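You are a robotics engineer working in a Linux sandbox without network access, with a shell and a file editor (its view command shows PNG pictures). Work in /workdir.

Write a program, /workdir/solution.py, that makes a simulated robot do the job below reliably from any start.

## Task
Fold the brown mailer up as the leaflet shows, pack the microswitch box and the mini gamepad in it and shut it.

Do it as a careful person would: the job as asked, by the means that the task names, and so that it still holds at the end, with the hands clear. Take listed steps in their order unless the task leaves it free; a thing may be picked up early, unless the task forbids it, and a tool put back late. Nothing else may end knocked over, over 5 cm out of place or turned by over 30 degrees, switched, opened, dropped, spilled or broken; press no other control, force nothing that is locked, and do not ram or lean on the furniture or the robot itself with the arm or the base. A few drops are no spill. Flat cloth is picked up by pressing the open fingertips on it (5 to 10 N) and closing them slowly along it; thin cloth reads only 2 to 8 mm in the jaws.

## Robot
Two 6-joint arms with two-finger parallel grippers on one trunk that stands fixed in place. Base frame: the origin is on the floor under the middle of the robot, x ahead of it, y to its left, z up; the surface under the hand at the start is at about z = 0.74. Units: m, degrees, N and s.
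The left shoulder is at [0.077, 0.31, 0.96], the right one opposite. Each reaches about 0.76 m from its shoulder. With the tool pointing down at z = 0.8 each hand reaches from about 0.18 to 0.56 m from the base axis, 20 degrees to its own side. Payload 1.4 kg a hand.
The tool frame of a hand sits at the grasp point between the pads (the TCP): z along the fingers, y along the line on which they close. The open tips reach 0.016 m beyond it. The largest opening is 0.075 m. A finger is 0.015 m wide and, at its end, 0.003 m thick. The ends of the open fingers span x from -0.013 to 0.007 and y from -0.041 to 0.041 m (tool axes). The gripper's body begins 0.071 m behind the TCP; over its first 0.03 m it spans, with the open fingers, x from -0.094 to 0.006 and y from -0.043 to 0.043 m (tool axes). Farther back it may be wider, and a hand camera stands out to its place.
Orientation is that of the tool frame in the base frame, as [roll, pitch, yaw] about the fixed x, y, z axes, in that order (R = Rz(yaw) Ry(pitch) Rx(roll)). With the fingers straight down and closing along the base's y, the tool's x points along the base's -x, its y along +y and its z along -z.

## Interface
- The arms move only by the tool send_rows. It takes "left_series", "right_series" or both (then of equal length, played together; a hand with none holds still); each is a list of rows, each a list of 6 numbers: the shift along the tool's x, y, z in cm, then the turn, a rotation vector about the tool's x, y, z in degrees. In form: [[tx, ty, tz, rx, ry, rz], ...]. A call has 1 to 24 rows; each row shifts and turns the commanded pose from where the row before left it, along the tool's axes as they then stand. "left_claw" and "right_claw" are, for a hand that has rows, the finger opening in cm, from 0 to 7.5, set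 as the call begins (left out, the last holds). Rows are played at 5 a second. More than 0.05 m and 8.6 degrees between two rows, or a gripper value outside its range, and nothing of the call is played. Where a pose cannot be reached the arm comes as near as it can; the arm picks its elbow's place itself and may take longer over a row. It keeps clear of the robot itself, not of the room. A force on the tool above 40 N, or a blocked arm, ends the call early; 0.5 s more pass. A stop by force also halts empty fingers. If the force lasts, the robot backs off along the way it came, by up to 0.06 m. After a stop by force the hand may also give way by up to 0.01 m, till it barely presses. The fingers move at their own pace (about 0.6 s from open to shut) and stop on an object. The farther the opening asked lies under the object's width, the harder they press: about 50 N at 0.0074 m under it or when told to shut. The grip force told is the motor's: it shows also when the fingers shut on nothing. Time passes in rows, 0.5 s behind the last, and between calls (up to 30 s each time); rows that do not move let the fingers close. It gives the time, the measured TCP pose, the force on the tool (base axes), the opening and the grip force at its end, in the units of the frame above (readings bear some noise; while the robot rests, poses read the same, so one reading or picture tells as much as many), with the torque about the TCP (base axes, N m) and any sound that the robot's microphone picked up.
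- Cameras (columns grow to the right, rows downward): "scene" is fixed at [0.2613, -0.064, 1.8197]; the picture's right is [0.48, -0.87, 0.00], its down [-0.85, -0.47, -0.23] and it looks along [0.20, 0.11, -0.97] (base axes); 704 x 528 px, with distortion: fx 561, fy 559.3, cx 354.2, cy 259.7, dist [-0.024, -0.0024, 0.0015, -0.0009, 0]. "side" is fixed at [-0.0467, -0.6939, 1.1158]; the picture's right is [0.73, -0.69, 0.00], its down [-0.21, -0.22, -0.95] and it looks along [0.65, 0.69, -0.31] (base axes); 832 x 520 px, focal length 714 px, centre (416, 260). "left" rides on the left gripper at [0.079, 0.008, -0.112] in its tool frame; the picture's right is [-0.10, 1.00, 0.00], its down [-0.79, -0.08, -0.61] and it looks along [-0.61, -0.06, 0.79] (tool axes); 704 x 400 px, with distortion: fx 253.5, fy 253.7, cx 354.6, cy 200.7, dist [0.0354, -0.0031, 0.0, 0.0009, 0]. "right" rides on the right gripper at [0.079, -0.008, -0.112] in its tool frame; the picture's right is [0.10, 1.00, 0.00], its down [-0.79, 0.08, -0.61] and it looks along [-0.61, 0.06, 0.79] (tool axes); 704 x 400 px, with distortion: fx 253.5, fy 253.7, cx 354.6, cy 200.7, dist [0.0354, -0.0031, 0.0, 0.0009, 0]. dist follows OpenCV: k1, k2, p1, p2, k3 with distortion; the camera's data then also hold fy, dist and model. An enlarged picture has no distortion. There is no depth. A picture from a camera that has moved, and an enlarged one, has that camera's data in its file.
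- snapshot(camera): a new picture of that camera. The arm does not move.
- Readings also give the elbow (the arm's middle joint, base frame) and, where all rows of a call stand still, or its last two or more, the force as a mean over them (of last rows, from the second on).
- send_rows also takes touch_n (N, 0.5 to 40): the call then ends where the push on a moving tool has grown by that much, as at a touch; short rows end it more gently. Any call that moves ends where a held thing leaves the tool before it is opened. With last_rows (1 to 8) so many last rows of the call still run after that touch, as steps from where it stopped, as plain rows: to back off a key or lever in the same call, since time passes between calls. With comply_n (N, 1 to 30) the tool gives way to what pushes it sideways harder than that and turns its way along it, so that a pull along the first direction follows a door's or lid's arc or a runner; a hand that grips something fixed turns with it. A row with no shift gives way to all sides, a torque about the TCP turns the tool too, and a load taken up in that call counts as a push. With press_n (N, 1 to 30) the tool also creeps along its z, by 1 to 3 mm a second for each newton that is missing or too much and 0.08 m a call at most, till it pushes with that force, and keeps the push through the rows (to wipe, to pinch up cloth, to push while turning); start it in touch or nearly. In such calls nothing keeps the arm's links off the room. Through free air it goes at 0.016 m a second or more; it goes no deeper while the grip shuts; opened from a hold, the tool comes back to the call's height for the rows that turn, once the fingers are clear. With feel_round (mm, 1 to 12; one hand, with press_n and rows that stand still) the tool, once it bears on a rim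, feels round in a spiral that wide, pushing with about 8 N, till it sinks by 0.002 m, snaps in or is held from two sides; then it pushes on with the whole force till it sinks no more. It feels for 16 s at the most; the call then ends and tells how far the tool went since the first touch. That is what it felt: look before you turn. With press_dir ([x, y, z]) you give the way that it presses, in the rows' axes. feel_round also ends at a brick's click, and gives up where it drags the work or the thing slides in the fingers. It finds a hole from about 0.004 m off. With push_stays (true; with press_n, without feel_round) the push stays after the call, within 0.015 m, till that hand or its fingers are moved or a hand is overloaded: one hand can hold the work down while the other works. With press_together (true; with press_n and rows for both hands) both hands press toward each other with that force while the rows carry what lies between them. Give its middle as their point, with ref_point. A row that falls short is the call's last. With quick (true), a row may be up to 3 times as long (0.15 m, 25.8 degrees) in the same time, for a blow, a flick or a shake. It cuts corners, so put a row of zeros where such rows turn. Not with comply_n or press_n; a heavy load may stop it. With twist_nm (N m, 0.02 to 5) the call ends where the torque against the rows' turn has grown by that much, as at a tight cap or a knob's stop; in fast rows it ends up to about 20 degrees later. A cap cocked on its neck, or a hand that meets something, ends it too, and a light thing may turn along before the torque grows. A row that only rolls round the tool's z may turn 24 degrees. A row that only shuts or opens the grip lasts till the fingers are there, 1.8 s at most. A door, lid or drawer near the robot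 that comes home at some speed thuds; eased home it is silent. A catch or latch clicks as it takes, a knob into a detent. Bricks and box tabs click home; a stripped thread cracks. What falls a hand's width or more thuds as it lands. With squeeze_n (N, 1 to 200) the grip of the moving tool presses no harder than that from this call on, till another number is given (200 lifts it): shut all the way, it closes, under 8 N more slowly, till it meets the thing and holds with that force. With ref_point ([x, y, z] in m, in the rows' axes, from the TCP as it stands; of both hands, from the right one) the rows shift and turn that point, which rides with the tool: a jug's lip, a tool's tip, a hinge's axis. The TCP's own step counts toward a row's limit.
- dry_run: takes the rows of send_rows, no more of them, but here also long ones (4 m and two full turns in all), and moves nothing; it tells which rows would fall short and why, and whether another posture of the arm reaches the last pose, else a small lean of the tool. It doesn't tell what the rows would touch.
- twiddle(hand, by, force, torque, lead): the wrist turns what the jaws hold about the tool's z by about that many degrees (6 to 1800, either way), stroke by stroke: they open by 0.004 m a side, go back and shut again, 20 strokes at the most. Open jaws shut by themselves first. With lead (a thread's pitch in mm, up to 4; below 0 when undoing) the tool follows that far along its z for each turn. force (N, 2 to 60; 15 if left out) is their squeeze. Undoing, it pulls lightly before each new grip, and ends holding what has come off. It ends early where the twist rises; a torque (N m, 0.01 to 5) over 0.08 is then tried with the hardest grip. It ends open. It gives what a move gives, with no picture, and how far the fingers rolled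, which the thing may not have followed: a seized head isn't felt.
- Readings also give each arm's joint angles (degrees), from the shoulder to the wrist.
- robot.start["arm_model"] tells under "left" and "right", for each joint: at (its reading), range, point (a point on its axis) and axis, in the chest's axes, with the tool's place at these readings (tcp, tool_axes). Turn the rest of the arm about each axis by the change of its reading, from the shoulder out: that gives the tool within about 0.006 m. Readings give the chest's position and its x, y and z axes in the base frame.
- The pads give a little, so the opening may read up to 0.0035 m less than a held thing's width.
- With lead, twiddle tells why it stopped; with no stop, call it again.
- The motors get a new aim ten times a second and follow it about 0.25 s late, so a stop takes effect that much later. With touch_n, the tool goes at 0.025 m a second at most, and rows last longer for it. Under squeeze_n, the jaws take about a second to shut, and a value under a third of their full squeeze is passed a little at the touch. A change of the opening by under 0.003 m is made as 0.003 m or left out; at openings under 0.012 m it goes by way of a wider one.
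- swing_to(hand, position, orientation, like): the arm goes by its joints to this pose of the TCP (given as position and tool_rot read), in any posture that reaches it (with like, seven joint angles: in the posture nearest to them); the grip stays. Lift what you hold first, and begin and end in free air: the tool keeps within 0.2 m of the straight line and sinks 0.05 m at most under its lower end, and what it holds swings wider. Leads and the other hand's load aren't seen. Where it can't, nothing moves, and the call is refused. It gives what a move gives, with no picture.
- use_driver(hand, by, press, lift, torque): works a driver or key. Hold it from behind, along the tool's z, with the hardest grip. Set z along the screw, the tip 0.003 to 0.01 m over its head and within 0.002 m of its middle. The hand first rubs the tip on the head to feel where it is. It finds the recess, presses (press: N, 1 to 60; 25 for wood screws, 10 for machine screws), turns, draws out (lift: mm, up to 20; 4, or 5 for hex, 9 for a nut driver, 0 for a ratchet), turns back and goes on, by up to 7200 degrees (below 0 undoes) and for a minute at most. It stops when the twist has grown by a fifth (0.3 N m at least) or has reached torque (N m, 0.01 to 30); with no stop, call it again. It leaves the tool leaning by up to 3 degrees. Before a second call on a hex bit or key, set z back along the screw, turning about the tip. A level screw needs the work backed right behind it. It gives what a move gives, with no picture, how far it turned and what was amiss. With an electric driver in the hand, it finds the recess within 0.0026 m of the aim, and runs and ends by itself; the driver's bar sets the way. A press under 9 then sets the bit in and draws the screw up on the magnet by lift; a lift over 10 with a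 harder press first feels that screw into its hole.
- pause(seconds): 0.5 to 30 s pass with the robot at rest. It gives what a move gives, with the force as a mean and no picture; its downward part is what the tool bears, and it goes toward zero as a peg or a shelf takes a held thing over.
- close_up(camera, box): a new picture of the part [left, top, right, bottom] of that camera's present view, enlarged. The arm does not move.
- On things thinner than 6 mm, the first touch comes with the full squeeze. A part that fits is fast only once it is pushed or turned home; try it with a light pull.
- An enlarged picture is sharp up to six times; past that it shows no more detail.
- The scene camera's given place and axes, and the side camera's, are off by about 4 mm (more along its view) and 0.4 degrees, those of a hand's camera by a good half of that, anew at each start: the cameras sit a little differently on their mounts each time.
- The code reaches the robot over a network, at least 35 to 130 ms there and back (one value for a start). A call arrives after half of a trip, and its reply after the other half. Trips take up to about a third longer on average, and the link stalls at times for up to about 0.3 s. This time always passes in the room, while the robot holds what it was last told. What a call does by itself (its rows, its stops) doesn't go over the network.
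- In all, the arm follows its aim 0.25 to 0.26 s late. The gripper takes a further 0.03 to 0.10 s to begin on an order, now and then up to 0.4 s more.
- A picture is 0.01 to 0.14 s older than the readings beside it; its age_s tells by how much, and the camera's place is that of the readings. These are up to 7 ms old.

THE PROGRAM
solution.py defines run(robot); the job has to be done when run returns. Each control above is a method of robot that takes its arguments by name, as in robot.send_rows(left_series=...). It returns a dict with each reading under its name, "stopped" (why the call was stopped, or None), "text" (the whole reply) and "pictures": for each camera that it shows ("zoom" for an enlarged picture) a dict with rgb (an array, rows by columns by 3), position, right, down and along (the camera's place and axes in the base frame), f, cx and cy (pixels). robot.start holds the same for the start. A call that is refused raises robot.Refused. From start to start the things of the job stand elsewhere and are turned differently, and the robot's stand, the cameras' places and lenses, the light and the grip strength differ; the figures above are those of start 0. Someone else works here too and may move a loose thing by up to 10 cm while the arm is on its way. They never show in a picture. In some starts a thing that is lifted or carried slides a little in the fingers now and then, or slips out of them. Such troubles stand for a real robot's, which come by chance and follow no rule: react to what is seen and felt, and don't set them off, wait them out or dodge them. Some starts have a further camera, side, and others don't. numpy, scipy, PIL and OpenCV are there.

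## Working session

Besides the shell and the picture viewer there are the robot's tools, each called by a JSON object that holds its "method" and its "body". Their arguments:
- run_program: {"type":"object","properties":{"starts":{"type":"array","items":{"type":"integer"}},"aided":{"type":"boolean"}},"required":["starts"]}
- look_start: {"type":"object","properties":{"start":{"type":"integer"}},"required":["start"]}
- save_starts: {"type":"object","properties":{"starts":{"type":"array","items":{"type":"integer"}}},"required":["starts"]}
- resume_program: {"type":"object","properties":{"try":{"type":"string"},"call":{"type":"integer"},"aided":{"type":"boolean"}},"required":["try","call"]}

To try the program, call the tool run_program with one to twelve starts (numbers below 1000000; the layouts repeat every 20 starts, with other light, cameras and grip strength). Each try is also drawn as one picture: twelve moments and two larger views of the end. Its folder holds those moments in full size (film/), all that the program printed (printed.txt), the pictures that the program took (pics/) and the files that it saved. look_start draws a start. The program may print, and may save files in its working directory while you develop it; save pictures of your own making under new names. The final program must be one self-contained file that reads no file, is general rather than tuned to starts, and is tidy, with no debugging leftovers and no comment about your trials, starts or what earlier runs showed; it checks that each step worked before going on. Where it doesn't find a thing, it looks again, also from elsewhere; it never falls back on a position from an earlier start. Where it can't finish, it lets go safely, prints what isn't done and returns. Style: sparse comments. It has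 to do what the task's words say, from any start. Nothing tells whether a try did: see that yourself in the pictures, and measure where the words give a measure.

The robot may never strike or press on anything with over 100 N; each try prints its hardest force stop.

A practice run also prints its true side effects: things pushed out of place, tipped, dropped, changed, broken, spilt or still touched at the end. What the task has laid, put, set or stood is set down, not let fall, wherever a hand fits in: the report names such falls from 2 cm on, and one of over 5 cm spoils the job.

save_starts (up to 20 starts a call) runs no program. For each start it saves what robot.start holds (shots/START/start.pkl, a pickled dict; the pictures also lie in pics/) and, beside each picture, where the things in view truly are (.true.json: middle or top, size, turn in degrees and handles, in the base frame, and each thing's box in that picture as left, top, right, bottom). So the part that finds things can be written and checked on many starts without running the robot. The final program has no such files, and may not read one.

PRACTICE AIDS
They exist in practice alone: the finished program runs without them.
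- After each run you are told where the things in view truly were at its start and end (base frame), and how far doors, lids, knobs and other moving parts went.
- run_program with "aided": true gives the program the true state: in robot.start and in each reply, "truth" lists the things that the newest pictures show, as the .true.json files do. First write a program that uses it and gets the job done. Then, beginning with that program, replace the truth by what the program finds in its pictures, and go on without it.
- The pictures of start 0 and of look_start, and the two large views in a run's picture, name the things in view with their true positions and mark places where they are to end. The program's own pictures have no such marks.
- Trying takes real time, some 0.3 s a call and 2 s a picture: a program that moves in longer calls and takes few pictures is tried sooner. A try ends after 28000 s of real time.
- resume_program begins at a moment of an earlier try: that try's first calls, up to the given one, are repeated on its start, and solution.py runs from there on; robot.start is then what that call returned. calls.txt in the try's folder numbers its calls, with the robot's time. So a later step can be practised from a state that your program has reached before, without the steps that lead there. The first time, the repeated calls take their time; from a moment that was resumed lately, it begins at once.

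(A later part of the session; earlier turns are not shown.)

```bash
cd /workdir && ls && wc -l src/*.py dev/*.py tmp/geo2.py && cat src/a_base.py
```

```text
dev
mk.py
mk.sh
pics
rec.pkl
runs
shots
show.sh
solution.py
src
start0
tmp
  237 src/a_base.py
  108 src/b_vision.py
   55 src/c_job.py
   50 src/d_dev.py
   24 dev/e1.py
   21 dev/e2.py
   38 dev/e3.py
   35 dev/e4.py
   32 dev/e5.py
   30 dev/e6.py
   17 dev/f1.py
   20 dev/f2.py
   15 dev/f3.py
   27 dev/kin.py
   67 dev/lib0.py
   30 dev/lib1.py
   64 dev/model.py
   64 tmp/geo2.py
  934 total
import cv2
import numpy as np
from scipy.optimize import least_squares
from scipy.spatial.transform import Rotation

TABLE = 0.74
HANDS = ('left', 'right')
SIDE = {'left': -1, 'right': 1}
TIP = (0, 0, 16)
DOWN = np.diag([-1., 1, -1])


class Failed(Exception):
    pass


def turn(vector):
    """Rotation matrix of a rotation vector in degrees."""
    return cv2.Rodrigues(np.radians(np.asarray(vector, float)))[0]


def about_z(angle):
    return turn([0, 0, angle])


def turn_of(R):
    return Rotation.from_matrix(R).as_rotvec(degrees=True)


def polar(angle):
    return np.array([np.cos(np.radians(angle)), np.sin(np.radians(angle))])


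def wrap(angle, period=360):
    return (angle + period / 2) % period - period / 2


def tool(heading, toward=0, lean=0):
    """Fingers down, gripper body toward `heading`, tips leaning toward `toward` (degrees left of +y)."""
    way = about_z(toward) @ [0, 1, 0]
    return turn(np.cross([0, 0, -1], way) * lean) @ about_z(heading + 90) @ DOWN


class Arm:
    """Kinematics of one arm, and how its true pose differs from its readings."""
    JOINTS = [0, 1, 3, 4, 5, 6]
    SERVO = np.degrees(1 / np.array([80, 80, 80, 11, 11, 11.]))
    FLEX = np.array([.04, .04, .04, .8, .9, .6])
    # joint offsets, camera mount (mm, degrees), arm mount (mm, degrees)
    SPREAD = np.array([1.] * 3 + [3.] * 3 + [2.] * 3 + [.25] * 3 + [1.5] * 3 + [.6] * 3)

    def __init__(self, model, chest):
        pick = lambda key: np.array(model[key], float)[self.JOINTS]
        self.at, self.limits, self.points = pick('at'), pick('range'), pick('point') + chest
        self.axes = pick('axis') / np.linalg.norm(pick('axis'), axis=1)[:, None]
        self.tcp = np.array(model['tcp']) + chest
        u, _, v = np.linalg.svd(np.array(model['tool_axes']).T)
        self.R = u @ v
        self.error = np.zeros(18)

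    def forward(self, q):
        R, t, points, axes = np.eye(3), np.zeros(3), [], []
        for point, axis, angle in zip(self.points, self.axes, q - self.at):
            points.append(R @ point + t)
            axes.append(R @ axis)
            Q = turn(axis * angle)
            R, t = R @ Q, t + R @ (point - Q @ point)
        return R @ self.tcp + t, R @ self.R, np.array(points), np.array(axes)

    def inverse(self, p, R):
        """Joint angles for a pose, and their distance from the limits (negative if out of reach)."""
        side = -np.sign(self.points[0, 1])
        wrist = p - .19 * R[:, 2] - self.points[0]
        swing = np.degrees(np.arctan2(wrist[1], wrist[0]))
        roll = wrap(swing - np.degrees(np.arctan2(-R[1, 0], -R[0, 0])))
        q = np.array([side * swing, 35, 90, 40, 90, np.clip(side * roll, -100, 100)])
        for _ in range(40):
            a, A, points, axes = self.forward(q)
            miss = np.r_[p - a, .2 * np.radians(turn_of(R @ A.T))]
            if np.linalg.norm(miss) < 1e-4:
                return q, np.abs(q[:, None] - self.limits).min()
            J = np.vstack([np.cross(axes, a - points).T, .2 * axes.T])
            step = np.degrees(np.linalg.solve(J.T @ J + 2e-5 * np.eye(6), J.T @ miss))
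            q = np.clip(q + step * min(1, 25 / np.abs(step).max()), *self.limits.T)
        return q, -1e3 * np.linalg.norm(miss)

    def sag(self, q):
        p, R, points, axes = self.forward(q)
        weights = [(1, 10, points[2]), (2, 10, points[2:4].mean(0)), (3, 4.5, points[4]),
                   (4, 4, points[5]), (5, 7, p - R @ [.02, 0, .13])]
        torque = sum(-w * np.cross(axes, at - points)[:, 2] * (np.arange(6) <= k) for k, w, at in weights)
        return self.FLEX * (torque - [0, 9, 5, .3, 0, 0])

    def true_pose(self, q, error=None, sag=None):
        e = self.error if error is None else error
        p, R = self.forward(q + e[:6] + (self.sag(q) if sag is None else sag))[:2]
        Q = turn(e[15:])
        return self.points[0] + Q @ (p - self.points[0]) + e[12:15] / 1e3, Q @ R

    def command(self, p, R, force=(0, 0, 0), at=None):
        """The pose to command so that the tool truly stands at (p, R) and pushes with `force`."""
        Q = turn(self.error[15:]).T
        home = lambda x: self.points[0] + Q @ (x - self.error[12:15] / 1e3 - self.points[0])
        q, margin = self.inverse(home(p), Q @ R)
        _, _, points, axes = self.forward(q)
        torque = np.cross(axes, home(p if at is None else at) - points) @ np.asarray(force, float)
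        q = q - self.error[:6] - self.sag(q) + torque * (self.SERVO + self.FLEX)
        if margin >= 0:
            margin = min((q - self.limits[:, 0]).min(), (self.limits[:, 1] - q).min())
        return (*self.forward(q)[:2], margin)


def project(cam, P):
    d = np.asarray(P, float) - cam['position']
    z = np.maximum(d @ cam['along'], 1e-3)
    x, y = np.clip(d @ cam['right'] / z, -3, 3), np.clip(d @ cam['down'] / z, -3, 3)
    if cam.get('dist') is not None:
        k1, k2, p1, p2, k3 = cam['dist']
        r = np.minimum(x * x + y * y, 4)
        x, y = x * k + 2 * p1 * x * y + p2 * (r + 2 * x * x), y * k + p1 * (r + 2 * y * y) + 2 * p2 * x * y
    return np.stack([cam['f'] * x + cam['cx'], cam.get('fy', cam['f']) * y + cam['cy']], -1)


def axes_of(cam):
    return np.column_stack([cam['right'], cam['down'], cam['along']])


def posed(cam, position, axes):
    return dict(cam, position=position, right=axes[:, 0], down=axes[:, 1], along=axes[:, 2])


def nudged(cam, x):
    return posed(cam, cam['position'] + x[:3] / 1e3, turn(x[3:]) @ axes_of(cam))


class Rig:
    """The robot, with moves and pictures in true coordinates."""

    def __init__(self, robot):
        self.robot = robot
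        self.last = robot.start
        chest = np.array(self.last['chest position'])
        self.arms = {h: Arm(self.last['arm_model'][h], chest) for h in HANDS}
        self.aim = {h: self.reading(h) for h in HANDS}
        self.fixed = {n: c for n, c in self.last['pictures'].items() if n not in HANDS}
        self.mounts = {n: np.zeros(6) for n in self.fixed}
        self.heard = ''

    def reading(self, hand):
        R = Rotation.from_euler('xyz', self.last[hand + '_tool_rot'], degrees=True).as_matrix()
        return np.array(self.last[hand + '_position'], float), R

    def joints(self, hand):
        return np.array(self.last[hand + '_joint angles'], float)[Arm.JOINTS]

    def pose(self, hand):
        arm, q = self.arms[hand], self.joints(hand)
        strain = np.clip(arm.inverse(*self.aim[hand])[0] - q, -15, 15)
        return arm.true_pose(q - strain * Arm.FLEX / Arm.SERVO)

    def width(self, hand):
        return 1e3 * self.last[hand + '_width']

    def rows(self, ways, step, swing):
        out = {h: [] for h in ways}
        now = {h: self.aim[h] for h in ways}
        for i in range(max(map(len, ways.values()))):
            goal = {h: way[min(i, len(way) - 1)][:2] for h, way in ways.items()}
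            spin = {h: turn_of(now[h][1].T @ goal[h][1]) for h in ways}
            n = max(max(1e3 * np.linalg.norm(goal[h][0] - now[h][0]) / step, np.linalg.norm(spin[h]) / swing)
                    for h in ways)
            n = max(1, int(np.ceil(n)))
            for h in ways:
                shift, R = (goal[h][0] - now[h][0]) / n, now[h][1]
                for _ in range(n):
                    out[h].append([float(v) for v in (*(100 * R.T @ shift), *(spin[h] / n))])
                    R = R @ turn(spin[h] / n)
            now = goal
        return out

    def move(self, ways, step=35, swing=8, claws=None, **options):
        """Play each hand's way (commanded poses). Returns False where a force stopped it."""
        ways = {h: way if isinstance(way, list) else [way] for h, way in ways.items()}
        for h, way in ways.items():
            if any(len(w) > 2 and w[2] < 0 for w in way):
                raise Failed(f'the {h} hand cannot reach its place')
        rows = self.rows(ways, step, swing)
        options.update({h + '_claw': mm / 10 for h, mm in (claws or {}).items()})
        for i in range(0, len(next(iter(rows.values()))), 24):
            self.last = self.robot.send_rows(**{h + '_series': r[i:i + 24] for h, r in rows.items()}, **options)
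            self.heard += self.last['text']
            short = 'out of reach' in self.last['text']
            if self.last['stopped'] or short:
                for h in ways:
                    self.aim[h] = self.reading(h)
                if short:
                    raise Failed('an arm could not follow its way')
                return False
        for h, way in ways.items():
            self.aim[h] = way[-1][:2]
        return True

    def grip(self, hand, mm, **options):
        self.move({hand: [self.aim[hand]] * 2}, claws={hand: mm}, **options)

    def raw_picture(self, name, box=None):
        if box is None:
            cam = self.robot.snapshot(camera=name)['pictures'][name]
        else:
            cam = self.robot.close_up(camera=name, box=box)['pictures']['zoom']
        cam = {k: np.array(v) if isinstance(v, list) else v for k, v in cam.items()}
        cam['name'] = name
        if name in HANDS:
            p, R = self.reading(name)
            cam['mount'] = R.T @ (cam['position'] - p), R.T @ axes_of(cam)
            cam['joints'] = self.joints(name)
        return cam

    def corrected(self, cam, error=None, sag=None):
        name = cam['name']
        if name not in HANDS:
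            return nudged(cam, self.mounts[name] if error is None else error)
        e = self.arms[name].error if error is None else error
        p, R = self.arms[name].true_pose(cam['joints'], e, sag)
        return posed(cam, p + R @ (cam['mount'][0] + e[6:9] / 1e3), R @ turn(e[9:12]) @ cam['mount'][1])

    def zoom_box(self, name, centre, size):
        cam = self.fixed[name]
        (u, v), (high, wide) = project(cam, centre), cam['rgb'].shape[:2]
        w = min(size * cam['f'] / ((centre - cam['position']) @ cam['along']), wide) / 2
        h = w * high / wide
        u, v = np.clip(u, w, wide - w), np.clip(v, h, high - h)
        return [int(u - w), int(v - h), int(u + w), int(v + h)]

    def picture(self, name, centre=None, size=None):
        return self.corrected(self.raw_picture(name, None if centre is None else self.zoom_box(name, centre, size)))
```

```bash
cd /workdir && cat src/b_vision.py src/c_job.py src/d_dev.py dev/f1.py dev/f2.py mk.py show.sh
```

```text
def mirrored(half):
    return half + [(-x, y) for x, y in half[::-1]]
def arc_points(cx, cy, r, angles):
    return [(cx + r*np.cos(np.radians(a)), cy + r*np.sin(np.radians(a))) for a in angles]
EAR=[(84.8,55),(128.5,55),(132.5,59),(132.5,93.5),(108,107.5),(84.8,107.5)]
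PANELS={'base':(None,None,None,mirrored([(88.2,-51.5),(88.2,51.5)])),
 'front':('base',(0,-51.5),(-1,0),mirrored(arc_points(0,-110.5,11,(70,35,0))+[(85.5,-110.5),(85.5,-51.5)])),
 'back':('base',(0,51.5),(1,0),mirrored([(85.5,51.5),(85.5,110.6)])),
 'lid':('back',(0,110.6),(1,0),mirrored([(78,110.6),(78,209.8)])),
 'tuck':('lid',(0,209.8),(1,0),mirrored([(72,209.8)]+arc_points(50,241.5,22,(0,30,60,90))))}
for s,n in ((1,'R'),(-1,'L')):
    for name,parent,x,poly in (('fear','front',84.8,[(x,-y) for x,y in EAR]),('bear','back',84.8,EAR),
        ('wing','lid',76.7,[(76.7,113),(90,116),(104,126),(127,156),(127,187),(78,203.5),(76.7,203.5)]),
        ('outer','base',88.2,[(88.2,-53),(147.4,-53),(147.4,53),(88.2,53)]),
        ('top','outer'+n,147.4,[(147.4,-48.5),(154.1,-48.5),(154.1,48.5),(147.4,48.5)]),
        ('inner','top'+n,154.1,[(154.1,-48.5),(211.5,-46),(211.5,-8),(214,-8),(214,8),(211.5,8),(211.5,46),(154.1,48.5)])):
        PANELS[name+n]=(parent,(s*x,0),(0,-s),[(s*u,v) for u,v in poly])
def fold(ang):
    """Each panel's turn and shift (mm) from the flat blank, for the given hinge angles."""
    T={}
    for n,(parent,at,axis,_) in PANELS.items():
        if parent is None: T[n]=(np.eye(3),np.zeros(3)); continue
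        Q=turn(np.array([*axis,0])*ang.get(n,0)); a=np.array([*at,1.5]); R,t=T[parent]
        T[n]=(R@Q,t+R@(a-Q@a))
    return T
def edge_samples(gap=4.):
    out={}
    for n,(_,_,_,poly) in PANELS.items():
        P=np.array(poly,float)
        if cv2.contourArea(P.astype('f4'),True)<0: P=P[::-1]
        pts,tan=[],[]
        for a,b in zip(P,np.roll(P,-1,0)):
            L=np.linalg.norm(b-a); k=int(L/gap)
            for u in (np.arange(k)+.5)/max(k,1): pts.append([*(a+u*(b-a)),1.5]); tan.append([*((b-a)/L),0])
        out[n]=(np.array(pts),np.array(tan))
    return out
EDGES=edge_samples()
def placed(pose,P):
    return (P@about_z(pose[2]).T)/1e3+[pose[0],pose[1],.74]
def silhouette(cam,pose,ang,scale=1):
    m=np.zeros([k*scale for k in cam['rgb'].shape[:2]],'u1'); T=fold(ang)
    for n,(_,_,_,poly) in PANELS.items():
        P=np.array(poly,float); P=np.concatenate([np.linspace(a,b,4,endpoint=False) for a,b in zip(P,np.roll(P,-1,0))])
        for z in (0,1.5,3):
            W=placed(pose,np.c_[P,np.full(len(P),z)]@T[n][0].T+T[n][1])
            W=W[(W-cam['position'])@cam['along']>.02]
            if len(W)>2: cv2.fillPoly(m,[np.clip((project(cam,W)*scale+(scale-1)/2)*16,-1e6,1e6).astype('i4')],1,shift=4)
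    return m
def sample(img,uv):
    uv=np.asarray(uv,'f4'); f=uv.reshape(-1,uv.shape[-2],2)
    return cv2.remap(img,f[...,0].copy(),f[...,1].copy(),cv2.INTER_LINEAR,borderMode=cv2.BORDER_REPLICATE).reshape(uv.shape[:-1]+img.shape[2:])
def outline(cam,pose,ang):
    """Points on the mailer's outline in this picture: panel, flat place, pixel, outward direction."""
    T=fold(ang); m=silhouette(cam,pose,ang).astype('f4'); H,W=m.shape; names,flat,pix,nor=[],[],[],[]
    for n,(P,t) in EDGES.items():
        pr=lambda X:project(cam,placed(pose,X@T[n][0].T+T[n][1]))
        uv=pr(P); d=pr(P+.5*t)-uv; o=np.c_[d[:,1],-d[:,0]]; o/=np.linalg.norm(o,axis=1)[:,None]+1e-9
        o*=np.sign(np.sum((pr(P+.5*np.c_[t[:,1],-t[:,0],t[:,2]])-uv)*o,1))[:,None]
        X=P.copy(); X[:,2]+=1.5*np.sign(np.sum((pr(P+[0,0,1])-uv)*o,1)); uv=pr(X)
        front=(placed(pose,X@T[n][0].T+T[n][1])-cam['position'])@cam['along']>.03
        ok=front&(uv>4).all(1)&(uv<[W-5,H-5]).all(1)
        ok&=sample(m,uv[:,None]+np.array([2.5,4,6])[:,None]*o[:,None]).max(1)<.3
        names+=[n]*ok.sum(); flat.append(X[ok]); pix.append(uv[ok]); nor.append(o[ok])
    return np.array(names),np.concatenate(flat),np.concatenate(pix),np.concatenate(nor)
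def brownness(rgb):
    f=cv2.GaussianBlur(rgb.astype('f4'),(0,0),.7); return (f[...,0]-f[...,2])/(f.sum(2)+30),f.mean(2)
def search(cam,uv,o,w):
    if 'br' not in cam: cam['br'],cam['lum']=brownness(cam['rgb'])
    s=np.arange(-w-3,w+3.1,.5); L=uv[:,None]+s[:,None]*o[:,None]
    c=sample(cam['br'],L); lum=sample(cam['lum'],L)
    g=(c[:,:-12]+c[:,2:-10]+c[:,4:-8]-c[:,8:-4]-c[:,10:-2]-c[:,12:])/3
    g=g*(lum[:,12:]>.5*lum[:,:-12])*(c[:,:-12]>.08)
    k=np.clip((g*(1-.3*(s[6:-6]/w)**2)).argmax(1),1,g.shape[1]-2); i=np.arange(len(k))
    a,b,d=g[i,k-1],g[i,k],g[i,k+1]
    return s[6:-6][k]+.5*np.clip(.5*(a-d)/np.minimum(a-2*b+d,-1e-6),-1,1),b>.06
def pnp(cam,pose):
    x=np.zeros(6); cam['br'],cam['lum']=brownness(cam['rgb'])
    for w in (25,20,14,10,6,4,3,3):
        n,X,uv,o=outline(nudged(cam,x),pose,{}); d,ok=search(cam,uv,o,w)
        X,uv,o,d=X[ok],uv[ok],o[ok],d[ok]; Wp=placed(pose,X)
        r=least_squares(lambda x:np.r_[np.sum((project(nudged(cam,x),Wp)-uv)*o,1)-d,x/np.r_[10,10,10,4,4,4]*w*.3],x,loss='cauchy',f_scale=w*.15); x=r.x
    return x,r.fun[:-6],X,uv,o,d,np.linalg.inv(r.jac.T@r.jac)

def calibrate(rig,views,pose):
    seen=[]
    for cam in views:
        c=rig.corrected(cam); x,res=pnp(c,pose)[:2]
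        if len(res)>100 and np.median(abs(res))<.6:
            c=nudged(c,x); Q=about_z(pose[2]).T
            seen.append((cam,Q@(c['position']-[*pose[:2],TABLE]),Q@axes_of(c),rig.arms[cam['name']].sag(cam['joints']) if cam['name'] in HANDS else None))
    names=list(HANDS)+list(rig.fixed); spread=[Arm.SPREAD]*2+[np.array([4,4,4,.4,.4,.4])]*len(rig.fixed)
    cut=np.cumsum([3]+[len(s) for s in spread])
    def parts(u): return pose+u[:3]*[.01,.01,1],{n:u[a:b]*s for n,s,a,b in zip(names,spread,cut,cut[1:])}
    def miss(u):
        at,errors=parts(u); Q=about_z(at[2]); out=[]
        for cam,p,R,sag in seen:
            c=rig.corrected(cam,errors[cam['name']],sag); w=turn_of(axes_of(c)@(Q@R).T)
            d=c['position']-[*at[:2],TABLE]-Q@p; far=cam['name'] not in HANDS
            if far: d=d+np.cross(np.radians(w),-Q@p); out+=[d*1e3/[.5,.5,3],w/[.5,.5,.1]]
            else: out+=[d*1e3/.7,w/.14]
        return np.concatenate(out+[u[3:]])
    r=least_squares(miss,np.zeros(cut[-1]),loss='soft_l1',f_scale=2)
    at,errors=parts(r.x)
    for n,e in errors.items():
        if n in HANDS: rig.arms[n].error=e
        else: rig.mounts[n]=e
    log('calib',len(seen),len(views),at,np.round(r.fun[:6*len(seen)].reshape(-1,6).std(0),2),{n:np.round(e,1) for n,e in errors.items()})
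    return at
class Job:
    def __init__(self, rig):
        self.rig = rig
        self.pose = np.array([.36, 0, -90.])

    def world(self, p):
        return placed(self.pose, np.asarray(p, float))

    def aim(self, hand, p, R, force=(0, 0, 0), at=TIP):
        """Command that puts the tool's point `at` on p, all in the mailer's frame (mm, N)."""
        Q, point = about_z(self.pose[2]), self.world(p)
        return self.rig.arms[hand].command(point - Q @ R @ at / 1e3, Q @ R, Q @ force, point)

    def tip(self, hand, at=TIP):
        p, R = self.rig.pose(hand)
        return about_z(self.pose[2]).T @ (1e3 * (p - self.world([0, 0, 0])) + R @ at)

    def parked(self, hand):
        return self.rig.arms[hand].command(np.array([.3, -.36 * SIDE[hand], .96]), DOWN)

    def survey(self):
        rig = self.rig
        rig.move({h: self.parked(h) for h in HANDS}, claws={h: 75 for h in HANDS})
        self.pose = rig.robot.pose()
        views = [rig.raw_picture(n, rig.zoom_box(n, self.world([0, 70, 0]), .7)) for n in rig.fixed]
        centre = self.world([0, 30, 0])
        for x, y, z, heading, toward, lean in ((.30, .17, .90, 30, 0, 0), (.28, .13, .88, 10, 45, 30), (.36, .20, .86, 50, 90, 35),
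                                               (.42, .22, .90, 100, 90, 15), (.40, .12, .88, 130, 20, 20)):
            Q = about_z(-90)
            goal = {h: rig.arms[h].command(np.array([x + (centre[0] - .4) / 2, centre[1] - s * (y + .06), z]), Q @ tool(s * heading, s * toward, lean))
                    for h, s in SIDE.items()}
            log([round(g[2]) for g in goal.values()])
            rig.move({h: [g] * 2 for h, g in goal.items() if g[2] > 2})
            views += [rig.raw_picture(h) for h, g in goal.items() if g[2] > 2]
        self.pose = calibrate(rig, views, self.pose)
        self.shift = self.pose - rig.robot.pose()
        log('shift', self.shift)

    def locate(self):
        self.pose = self.rig.robot.pose() + self.shift

    def hold(self, hand, p, R, force):
        rig, p = self.rig, np.array([*p, 4.])
        rig.move({hand: [self.aim(hand, p + [0, 0, z], R) for z in (70, 12)]}, claws={hand: 0})
        rig.move({hand: self.aim(hand, p, R, (0, 0, -6))}, step=4)
        self.spot = hand, self.tip(hand), R
        rig.move({hand: self.pressing(force)}, step=5, swing=3)

    def pressing(self, force):
        hand, p, R = self.spot
        return self.aim(hand, p, R, force)

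    def release(self, z=70):
        hand, p, R = self.spot
        self.rig.move({hand: [self.aim(hand, p + [0, 0, dz], R) for dz in (0, z)]}, step=20)
import pickle,base64,traceback
np.set_printoptions(precision=3, suppress=True, linewidth=200)
LOG=open('log.txt','w')
def log(*a): print(*a,file=LOG,flush=True)
SHORT={'front wall':'front','back wall':'back','lid':'lid','tuck flap':'tuck'}
for n,w in (('R','right'),('L','left')):
    for k,v in (('front ear','fear'),('back ear','bear'),('lid wing','wing'),('outer wall','outer'),('wall top','top'),('inner wall','inner')): SHORT[w+' '+k]=v+n
class Spy:
    def __init__(s,robot,n): s.r=robot; s.start=robot.start; s.n=n; s.Refused=robot.Refused; s.T={}; s.note(robot.start)
    def note(s,r):
        s.fresh={t['name']:t for t in r.get('truth',[])}; s.T.update(s.fresh)
        x=[l for l in r['text'].split('\n') if not l.startswith(('t:','left_','right_','chest','left joints allow','right joints allow','stops so far'))]
        if 'pictures' not in r or not r['pictures']:
            if x: log('   >>',' / '.join(x)[:400])
    def __getattr__(s,k):
        def call(**a):
            r=getattr(s.r,k)(**a); s.n+=1; s.note(r); return r
        return call
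    def angles(s): return {SHORT[n[13:]]:t['now'] for n,t in s.fresh.items() if 'now' in t}
    def pose(s):
        m=s.T['brown mailer']; yaw=m['yaw']
        P=[(t['pivot'],PANELS[SHORT[n[13:]]][1]) for n,t in s.fresh.items() if 'now' in t and PANELS[SHORT[n[13:]]][0]=='base']
        if len(P)>=3:
            a=np.array([complex(*p[0][:2]) for p in P]); b=np.array([complex(*p[1]) for p in P]); y=np.degrees(np.angle(np.sum((a-a.mean())*np.conj(b-b.mean()))))
            yaw=np.clip(y,yaw-.5,yaw+.5)
        return np.array(m['centre'][:2]+[yaw])
    def show(s):
        m=s.fresh.get('brown mailer')
        return ' '.join('%s=%.0f'%kv for kv in sorted(s.angles().items()) if abs(kv[1])>=1)+(' | %.3f %.3f %.0f%s'%(*m['centre'][:2],m['yaw'],' tilt %d'%m['tilt'] if m['tilt'] else '') if m else '')
def save(job,tag):
    rig=job.rig
    st=dict(n=rig.robot.n,aim=rig.aim,err={h:rig.arms[h].error for h in HANDS},mounts=rig.mounts,fixed={n:{k:(v.shape if k=='rgb' else v) for k,v in c.items() if k not in('br','lum')} for n,c in rig.fixed.items()},job={k:v for k,v in job.__dict__.items() if k!='rig'})
    pickle.dump(st,open(f'ck_{tag}.pkl','wb')); log('== checkpoint',tag,rig.robot.n,rig.last['t'],rig.robot.show())
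def begin(robot):
    st=pickle.loads(base64.b64decode(STATE)) if STATE else None
    rig=Rig(Spy(robot,st['n'] if st else 0)); job=Job(rig)
    if st:
        rig.aim=st['aim']; rig.mounts=st['mounts']; job.__dict__.update(st['job'])
        rig.fixed={n:dict(c,rgb=np.zeros(c['rgb'],'u1')) for n,c in st['fixed'].items()}
        for h in HANDS: rig.arms[h].error=st['err'][h]
    return job
def rep(job,h,tag='',at=TIP):
    rig=job.rig
    log(tag,h[0],np.round(job.tip(h,at),0),'F',np.round(-about_z(job.pose[2]).T@rig.last[h+'_ft_force'],0),'w%.0f'%rig.width(h),rig.robot.show())
def see(job,cam='side',p=(0,0,40),size=.4): job.rig.picture(cam,job.world(p),size)
def run(robot):
    job=begin(robot)
    try: script(job)
    except Exception: log(traceback.format_exc()[-700:])
    save(job,'end')
def script(job):
    rig=job.rig; job.survey(); save(job,'survey')
    def drag(goal):
        R={h:tool(s*45,s*45,10) for h,s in SIDE.items()}; H={h:np.array([s*125,-20,3.]) for h,s in SIDE.items()}
        rig.move({h:job.aim(h,H[h]+[0,0,15],R[h]) for h in HANDS},claws={h:0 for h in HANDS})
        rig.move({h:job.aim(h,H[h],R[h],(0,0,-5)) for h in HANDS},step=4)
        for h in HANDS: rep(job,h,'down')
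        a=job.pose.copy(); way={h:[] for h in HANDS}
        for u in np.linspace(0,1,5)[1:]:
            job.pose=a+u*(goal-a)
            for h in HANDS: way[h].append(job.aim(h,H[h],about_z(a[2]-job.pose[2])@R[h],(0,0,-5)))
        rig.move(way,step=10); job.locate()
        for h in HANDS: rep(job,h,'dragged')
        rig.move({h:job.aim(h,job.tip(h)+[0,0,0],R[h]) for h in HANDS},step=5)
        rig.move({h:job.aim(h,job.tip(h)+[0,0,40],R[h]) for h in HANDS}); job.locate()
    see(job,'scene',(0,50,0),.7)
    drag(np.array([.36,0,-90.])); save(job,'placed')
def script(job):
    rig=job.rig; see(job,'scene',(0,50,0),.7); job.locate()
    R=tool(160,70,8); at=TIP
    def W(y,z,f=(0,0),x=0): return job.aim('right',(x,y,z),R,(0,*f),at)
    rig.move({'right':W(-122,40)},claws={'right':0})
    job.hold('left',(-60,30),tool(-90,-90,40),(0,0,-15)); job.locate(); rep(job,'left','hold')
    rig.move({'right':W(-125,10)}); rig.move({'right':W(-125,2,(0,-2))},step=4); rep(job,'right','table',at)
    z0=job.tip('right',at)[2]
    rig.move({'right':W(-104,z0,(2,-1))},step=4); rep(job,'right','slide',at)
    rig.picture('right')
    y0=job.tip('right',at)[1]
    rig.grip('right',30); rep(job,'right','open'); log(rig.last['right_finger_force'])
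    rig.picture('right'); see(job,'side',(0,-100,10),.15)
    def arc(t,N,T):
        c,s=polar(t); return W(y0+56-56*c,z0+56*s,(N*c+T*s,-N*s+T*c))
    for t in (3,6,10,15,20,30,40,50,60):
        rig.move({'right':arc(t,1,min(4,1+t/5))},step=8); rep(job,'right',t,at)
        if t in(10,40): see(job,'side',(0,-80,10),.25)
        if t>6 and rig.robot.angles()['front']<3: break
    rig.grip('right',0); rep(job,'right','off',at)
import sys,glob,base64,pickle,subprocess,os
# mk.py script [run ck]
st=''
if len(sys.argv)>2:
    d=glob.glob(f'runs/{int(sys.argv[2]):03d}_*')[0]; raw=open(f'{d}/ck_{sys.argv[3]}.pkl','rb').read(); st=base64.b64encode(raw).decode(); print(os.path.basename(d),'call',pickle.loads(raw)['n'])
s=''.join(open(f).read()+'\n\n' for f in sorted(glob.glob('src/[a-d]_*.py')))+open(f'dev/{sys.argv[1]}.py').read()+f'\nSTATE="{st}"\n'
open('solution.py','w').write(s)
subprocess.run(['python3','-c',"import runpy; runpy.run_path('/workdir/solution.py')"],cwd='/tmp')
d=$(ls -d runs/* | tail -1); echo $d; cat $d/log.txt; python3 tmp/m.py tmp/a.png ${2:-2} ${3:-500} $(ls $d/pics/*.png | grep -v /000_ | tail -${1:-4})
```

View /workdir/start0/pics/000_scene.png

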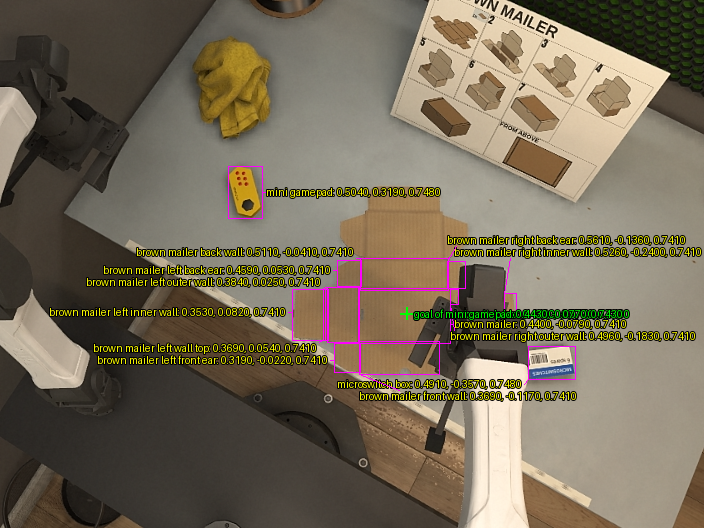

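```bash
cd /workdir && cat tmp/geo2.py && ls tmp pics | head -100 && cat shots/0/pics/000_scene.true.json | head -c 6000
```

```text
import pickle
log=print
for f in ('a_base','b_vision'): exec(open(f'/workdir/src/{f}.py').read())
from scipy.spatial import cKDTree
np.set_printoptions(precision=0,suppress=True,linewidth=200)
st=pickle.load(open('/workdir/shots/7/start.pkl','rb'))
AR={h:Arm(st['arm_model'][h],np.array([0,0,.96])) for h in HANDS}
def seg(a,b,r,n=None):
    a,b=np.array(a,float),np.array(b,float); n=n or int(np.linalg.norm(b-a)/max(4,r*.5))+2
    return np.c_[np.linspace(a,b,n),np.full(n,r)]
def hand_parts(w):
    F=[]
    for z in np.arange(16,-62,-3.):
        x0=np.interp(-z,[-16,3,22,35,48],[-6,-25,-45,-60,-94]); t=np.interp(-z,[-16,10,45,62],[2,7,23,25])
        for x in np.linspace(x0,6,int((6-x0)/4)+2):
            tt=t*np.interp(x,[-94,-40,6],[.3,.8,1])
            for s in (1,-1): F+=[(x,s*w/2,z,0),(x,s*(w/2+tt),z,0)]
    B=[(x,y,z,0) for x in np.linspace(-94,6,18) for y in np.linspace(-1,1,15)*max(40,w/2+23) for z in (-62,-71,-80)]
    return {'finger':np.array(F),'body':np.array(B),'motor':seg((-44,0,-100),(-44,0,-175),30),'cam':np.r_[seg((-15,0,-105),(70,0,-118),9),[[85,0,-118,24]]]}
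def cloud(h,p,R,w=0,at=TIP,pose=(.36,0,-90)):
    Q=about_z(pose[2]); o=np.array([*pose[:2],.74]); tcp=np.array(p,float)-R@at
    q,m=AR[h].inverse(o+Q@tcp/1e3,Q@R); _,_,pts,ax=AR[h].forward(q); pts=(pts-o)@Q*1e3; ax=ax@Q
    P={k:np.c_[v[:,:3]@R.T+tcp,v[:,3]] for k,v in hand_parts(w).items()}
    c=tcp+R@[-44,0,-166]; out=ax[4]*np.sign(ax[4]@(pts[4]-c))
    P['j5']=np.r_[seg(c+out*40,c+out*70,34),seg(c+out*60,pts[3]+out*30,28)]
    P['j4']=seg(pts[3]-ax[3]*20,pts[3]+ax[3]*20,36); P['fore']=seg(pts[3],pts[2],38)
    return P,m,q
def card(ang):
    T=fold(ang); out={}
    for n,(_,_,_,poly) in PANELS.items():
        P=np.array(poly,'f4'); g=np.stack(np.meshgrid(np.arange(P[:,0].min(),P[:,0].max(),3),np.arange(P[:,1].min(),P[:,1].max(),3)),-1).reshape(-1,2)
        g=g[[cv2.pointPolygonTest(P,(float(a),float(b)),False)>=0 for a,b in g]]
        X=np.r_[np.c_[g,np.full(len(g),1.5)],EDGES[n][0]]; out[n]=X@T[n][0].T+T[n][1]
    return out
def chk(tag='',ang=None,pose=(.36,0,-90),lim=12,**hands):
    C={h:cloud(h,*v,pose=pose) for h,v in hands.items()}; s=tag+':'; K=card(ang) if ang is not None else {}
    for h,(P,m,q) in C.items():
        s+=f' [{h[0]} ik {m:.0f}'
        for k,v in P.items():
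            z=(v[:,2]-v[:,3]).min()
            if k!='finger' and z<lim or z<-3: s+=f' {k}-table {z:.0f}'
            W=placed(pose,v[:,:3])*1e3; d=np.hypot(np.maximum(W[:,0]-120,0),np.maximum(abs(W[:,2]-895)-25,0))-v[:,3]
            if d.min()<lim: s+=f' {k}-chest {d.min():.0f}'
            for n,X in K.items():
                d=(cKDTree(X).query(v[:,:3])[0]-v[:,3]).min()-1.5
                if d<(lim if k!='finger' else 4): s+=f' {k}-{n} {d:.0f}'
        s+=']'
    if len(C)==2:
        best=min(((np.linalg.norm(a[:,None,:3]-b[None,:,:3],axis=2)-a[:,None,3]-b[None,:,3]).min(),k,l) for k,a in C['left'][0].items() for l,b in C['right'][0].items() for a,b in [(a[::3] if len(a)>200 else a,b[::3] if len(b)>200 else b)])
        s+=' arms %.0f %s-%s'%best
    print(s); return C,K
def draw(sets,f='/workdir/tmp/a.png'):
    rows=[]
    for C,K in sets:
        r=[]
        for V,o in (([[1,0,0],[0,0,-1],[0,-1,0]],(250,300)),([[0,1,0],[0,0,-1],[1,0,0]],(250,300)),([[1,0,0],[0,-1,0],[0,0,1]],(250,170))):
            V=np.array(V); im=np.full((320,500,3),255,'u1'); L=[]
            for i,(n,X) in enumerate(K.items()): L+=[(*x,1.5,(60+i*7,120+i*23%60,200-i*31%70)) for x in X@V.T]
            for h,(P,_,_) in C.items():
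                for j,v in enumerate(P.values()): L+=[(*x,max(rr,1.5),(200-j*15,90+j*15,40) if h=='left' else (40+j*15,160-j*12,40+j*10)) for x,rr in zip(v[:,:3]@V.T,v[:,3])]
            for x,y,z,rr,c in sorted(L,key=lambda a:a[2]): cv2.circle(im,(int(x+o[0]),int(y+o[1])),int(rr+.5),c,-1)
            r.append(im)
        rows.append(np.hstack(r))
    cv2.imwrite(f,np.vstack(rows))
pics:

tmp:
a.png
b.png
cal.py
cal2.py
cal_out.pkl
geo.py
geo2.py
ikt.py
m.py
reach.py
rect.py
rect2.py
scenes0.png
scenes1.png
st.py
t.py
top.py
{"time_s": 0.0, "things": [{"name": "brown mailer", "centre": [0.44, -0.079, 0.741], "size": [0.176, 0.103, 0.003], "yaw": -62.0, "tilt": 0, "foot_top_z": [0.74, 0.743], "box": [358, 288, 450, 343]}, {"name": "microswitch box", "centre": [0.491, -0.357, 0.748], "size": [0.084, 0.052, 0.017], "yaw": 126.0, "tilt": 0, "foot_top_z": [0.74, 0.757], "box": [528, 346, 575, 379]}, {"name": "brown mailer inside", "top": [0.443, -0.077, 0.743], "size": [0.132, 0.076], "yaw": -62.0}, {"name": "mini gamepad", "centre": [0.504, 0.319, 0.748], "size": [0.11, 0.048, 0.017], "yaw": 45.0, "tilt": 0, "foot_top_z": [0.74, 0.757], "box": [228, 166, 262, 218]}, {"name": "brown mailer front wall", "centre": [0.369, -0.117, 0.741], "moves": "turns", "axis": [-0.47, 0.88, 0.0], "pivot": [0.394, -0.103, 0.741], "now": 0.0, "shut_open": [90.0, 0.0], "box": [359, 341, 439, 374]}, {"name": "brown mailer right front ear", "centre": [0.42, -0.211, 0.741], "handles": [[0.432, -0.224, 0.741]], "moves": "turns", "axis": [-0.88, -0.47, 0.0], "pivot": [0.408, -0.192, 0.741], "now": -0.0, "shut_open": [90.0, 0.0]}, {"name": "brown mailer right outer wall", "centre": [0.496, -0.183, 0.741], "moves": "turns", "axis": [-0.88, -0.47, 0.0], "pivot": [0.481, -0.157, 0.741], "now": -0.0, "shut_open":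 [90.0, 0.0], "box": [450, 289, 458, 304]}, {"name": "brown mailer left front ear", "centre": [0.319, -0.022, 0.741], "handles": [[0.314, -0.005, 0.741]], "moves": "turns", "axis": [0.88, 0.47, 0.0], "pivot": [0.328, -0.043, 0.741], "now": -0.0, "shut_open": [90.0, 0.0], "box": [334, 343, 360, 372]}, {"name": "brown mailer right wall top", "centre": [0.511, -0.212, 0.741], "moves": "turns", "axis": [-0.88, -0.47, 0.0], "pivot": [0.509, -0.209, 0.741], "now": -0.0, "shut_open": [90.0, 0.0]}, {"name": "brown mailer right inner wall", "centre": [0.526, -0.24, 0.741], "handles": [[0.536, -0.259, 0.741]], "moves": "turns", "axis": [-0.88, -0.47, 0.0], "pivot": [0.513, -0.215, 0.741], "now": -0.0, "shut_open": [90.0, 0.0], "box": [504, 293, 516, 317]}, {"name": "brown mailer left outer wall", "centre": [0.384, 0.025, 0.741], "moves": "turns", "axis": [0.88, 0.47, 0.0], "pivot": [0.398, -0.001, 0.741], "now": -0.0, "shut_open": [90.0, 0.0], "box": [327, 287, 359, 342]}, {"name": "brown mailer back wall", "centre": [0.511, -0.041, 0.741], "moves": "turns", "axis": [0.47, -0.88, 0.0], "pivot": [0.485, -0.055, 0.741], "now": -0.0, "shut_open": [90.0, 0.0], "box": [360, 258, 448, 290]}, {"name": "brown mailer right back ear", "centre": [0.561, -0.136, 0.741], "handles": [[0.565, -0.153, 0.741]], "moves": "turns", "axis": [-0.88, -0.47, 0.0], "pivot": [0.552, -0.115, 0.741], "now": 0.0, "shut_open": [90.0, 0.0], "box": [447, 261, 465, 288]}, {"name": "brown mailer left wall top", "centre": [0.369, 0.054, 0.741], "moves": "turns", "axis": [0.88, 0.47, 0.0], "pivot": [0.37, 0.051, 0.741], "now": -0.0, "shut_open": [90.0, 0.0], "box": [323, 289, 328, 340]}, {"name": "brown mailer left back ear", "centre": [0.459, 0.053, 0.741], "handles": [[0.448, 0.067, 0.741]], "moves": "turns", "axis":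 [0.88, 0.47, 0.0], "pivot": [0.472, 0.035, 0.741], "now": 0.0, "shut_open": [90.0, 0.0], "box": [337, 260, 361, 286]}, {"name": "brown mailer left inner wall", "centre": [0.353, 0.082, 0.741], "handles": [[0.343, 0.101, 0.741]], "moves": "turns", "axis": [0.88, 0.47, 0.0], "pivot": [0.367, 0.057, 0.741], "now": -0.0, "shut_open": [90.0, 0.0], "box": [292, 289, 325, 340]}]}
```

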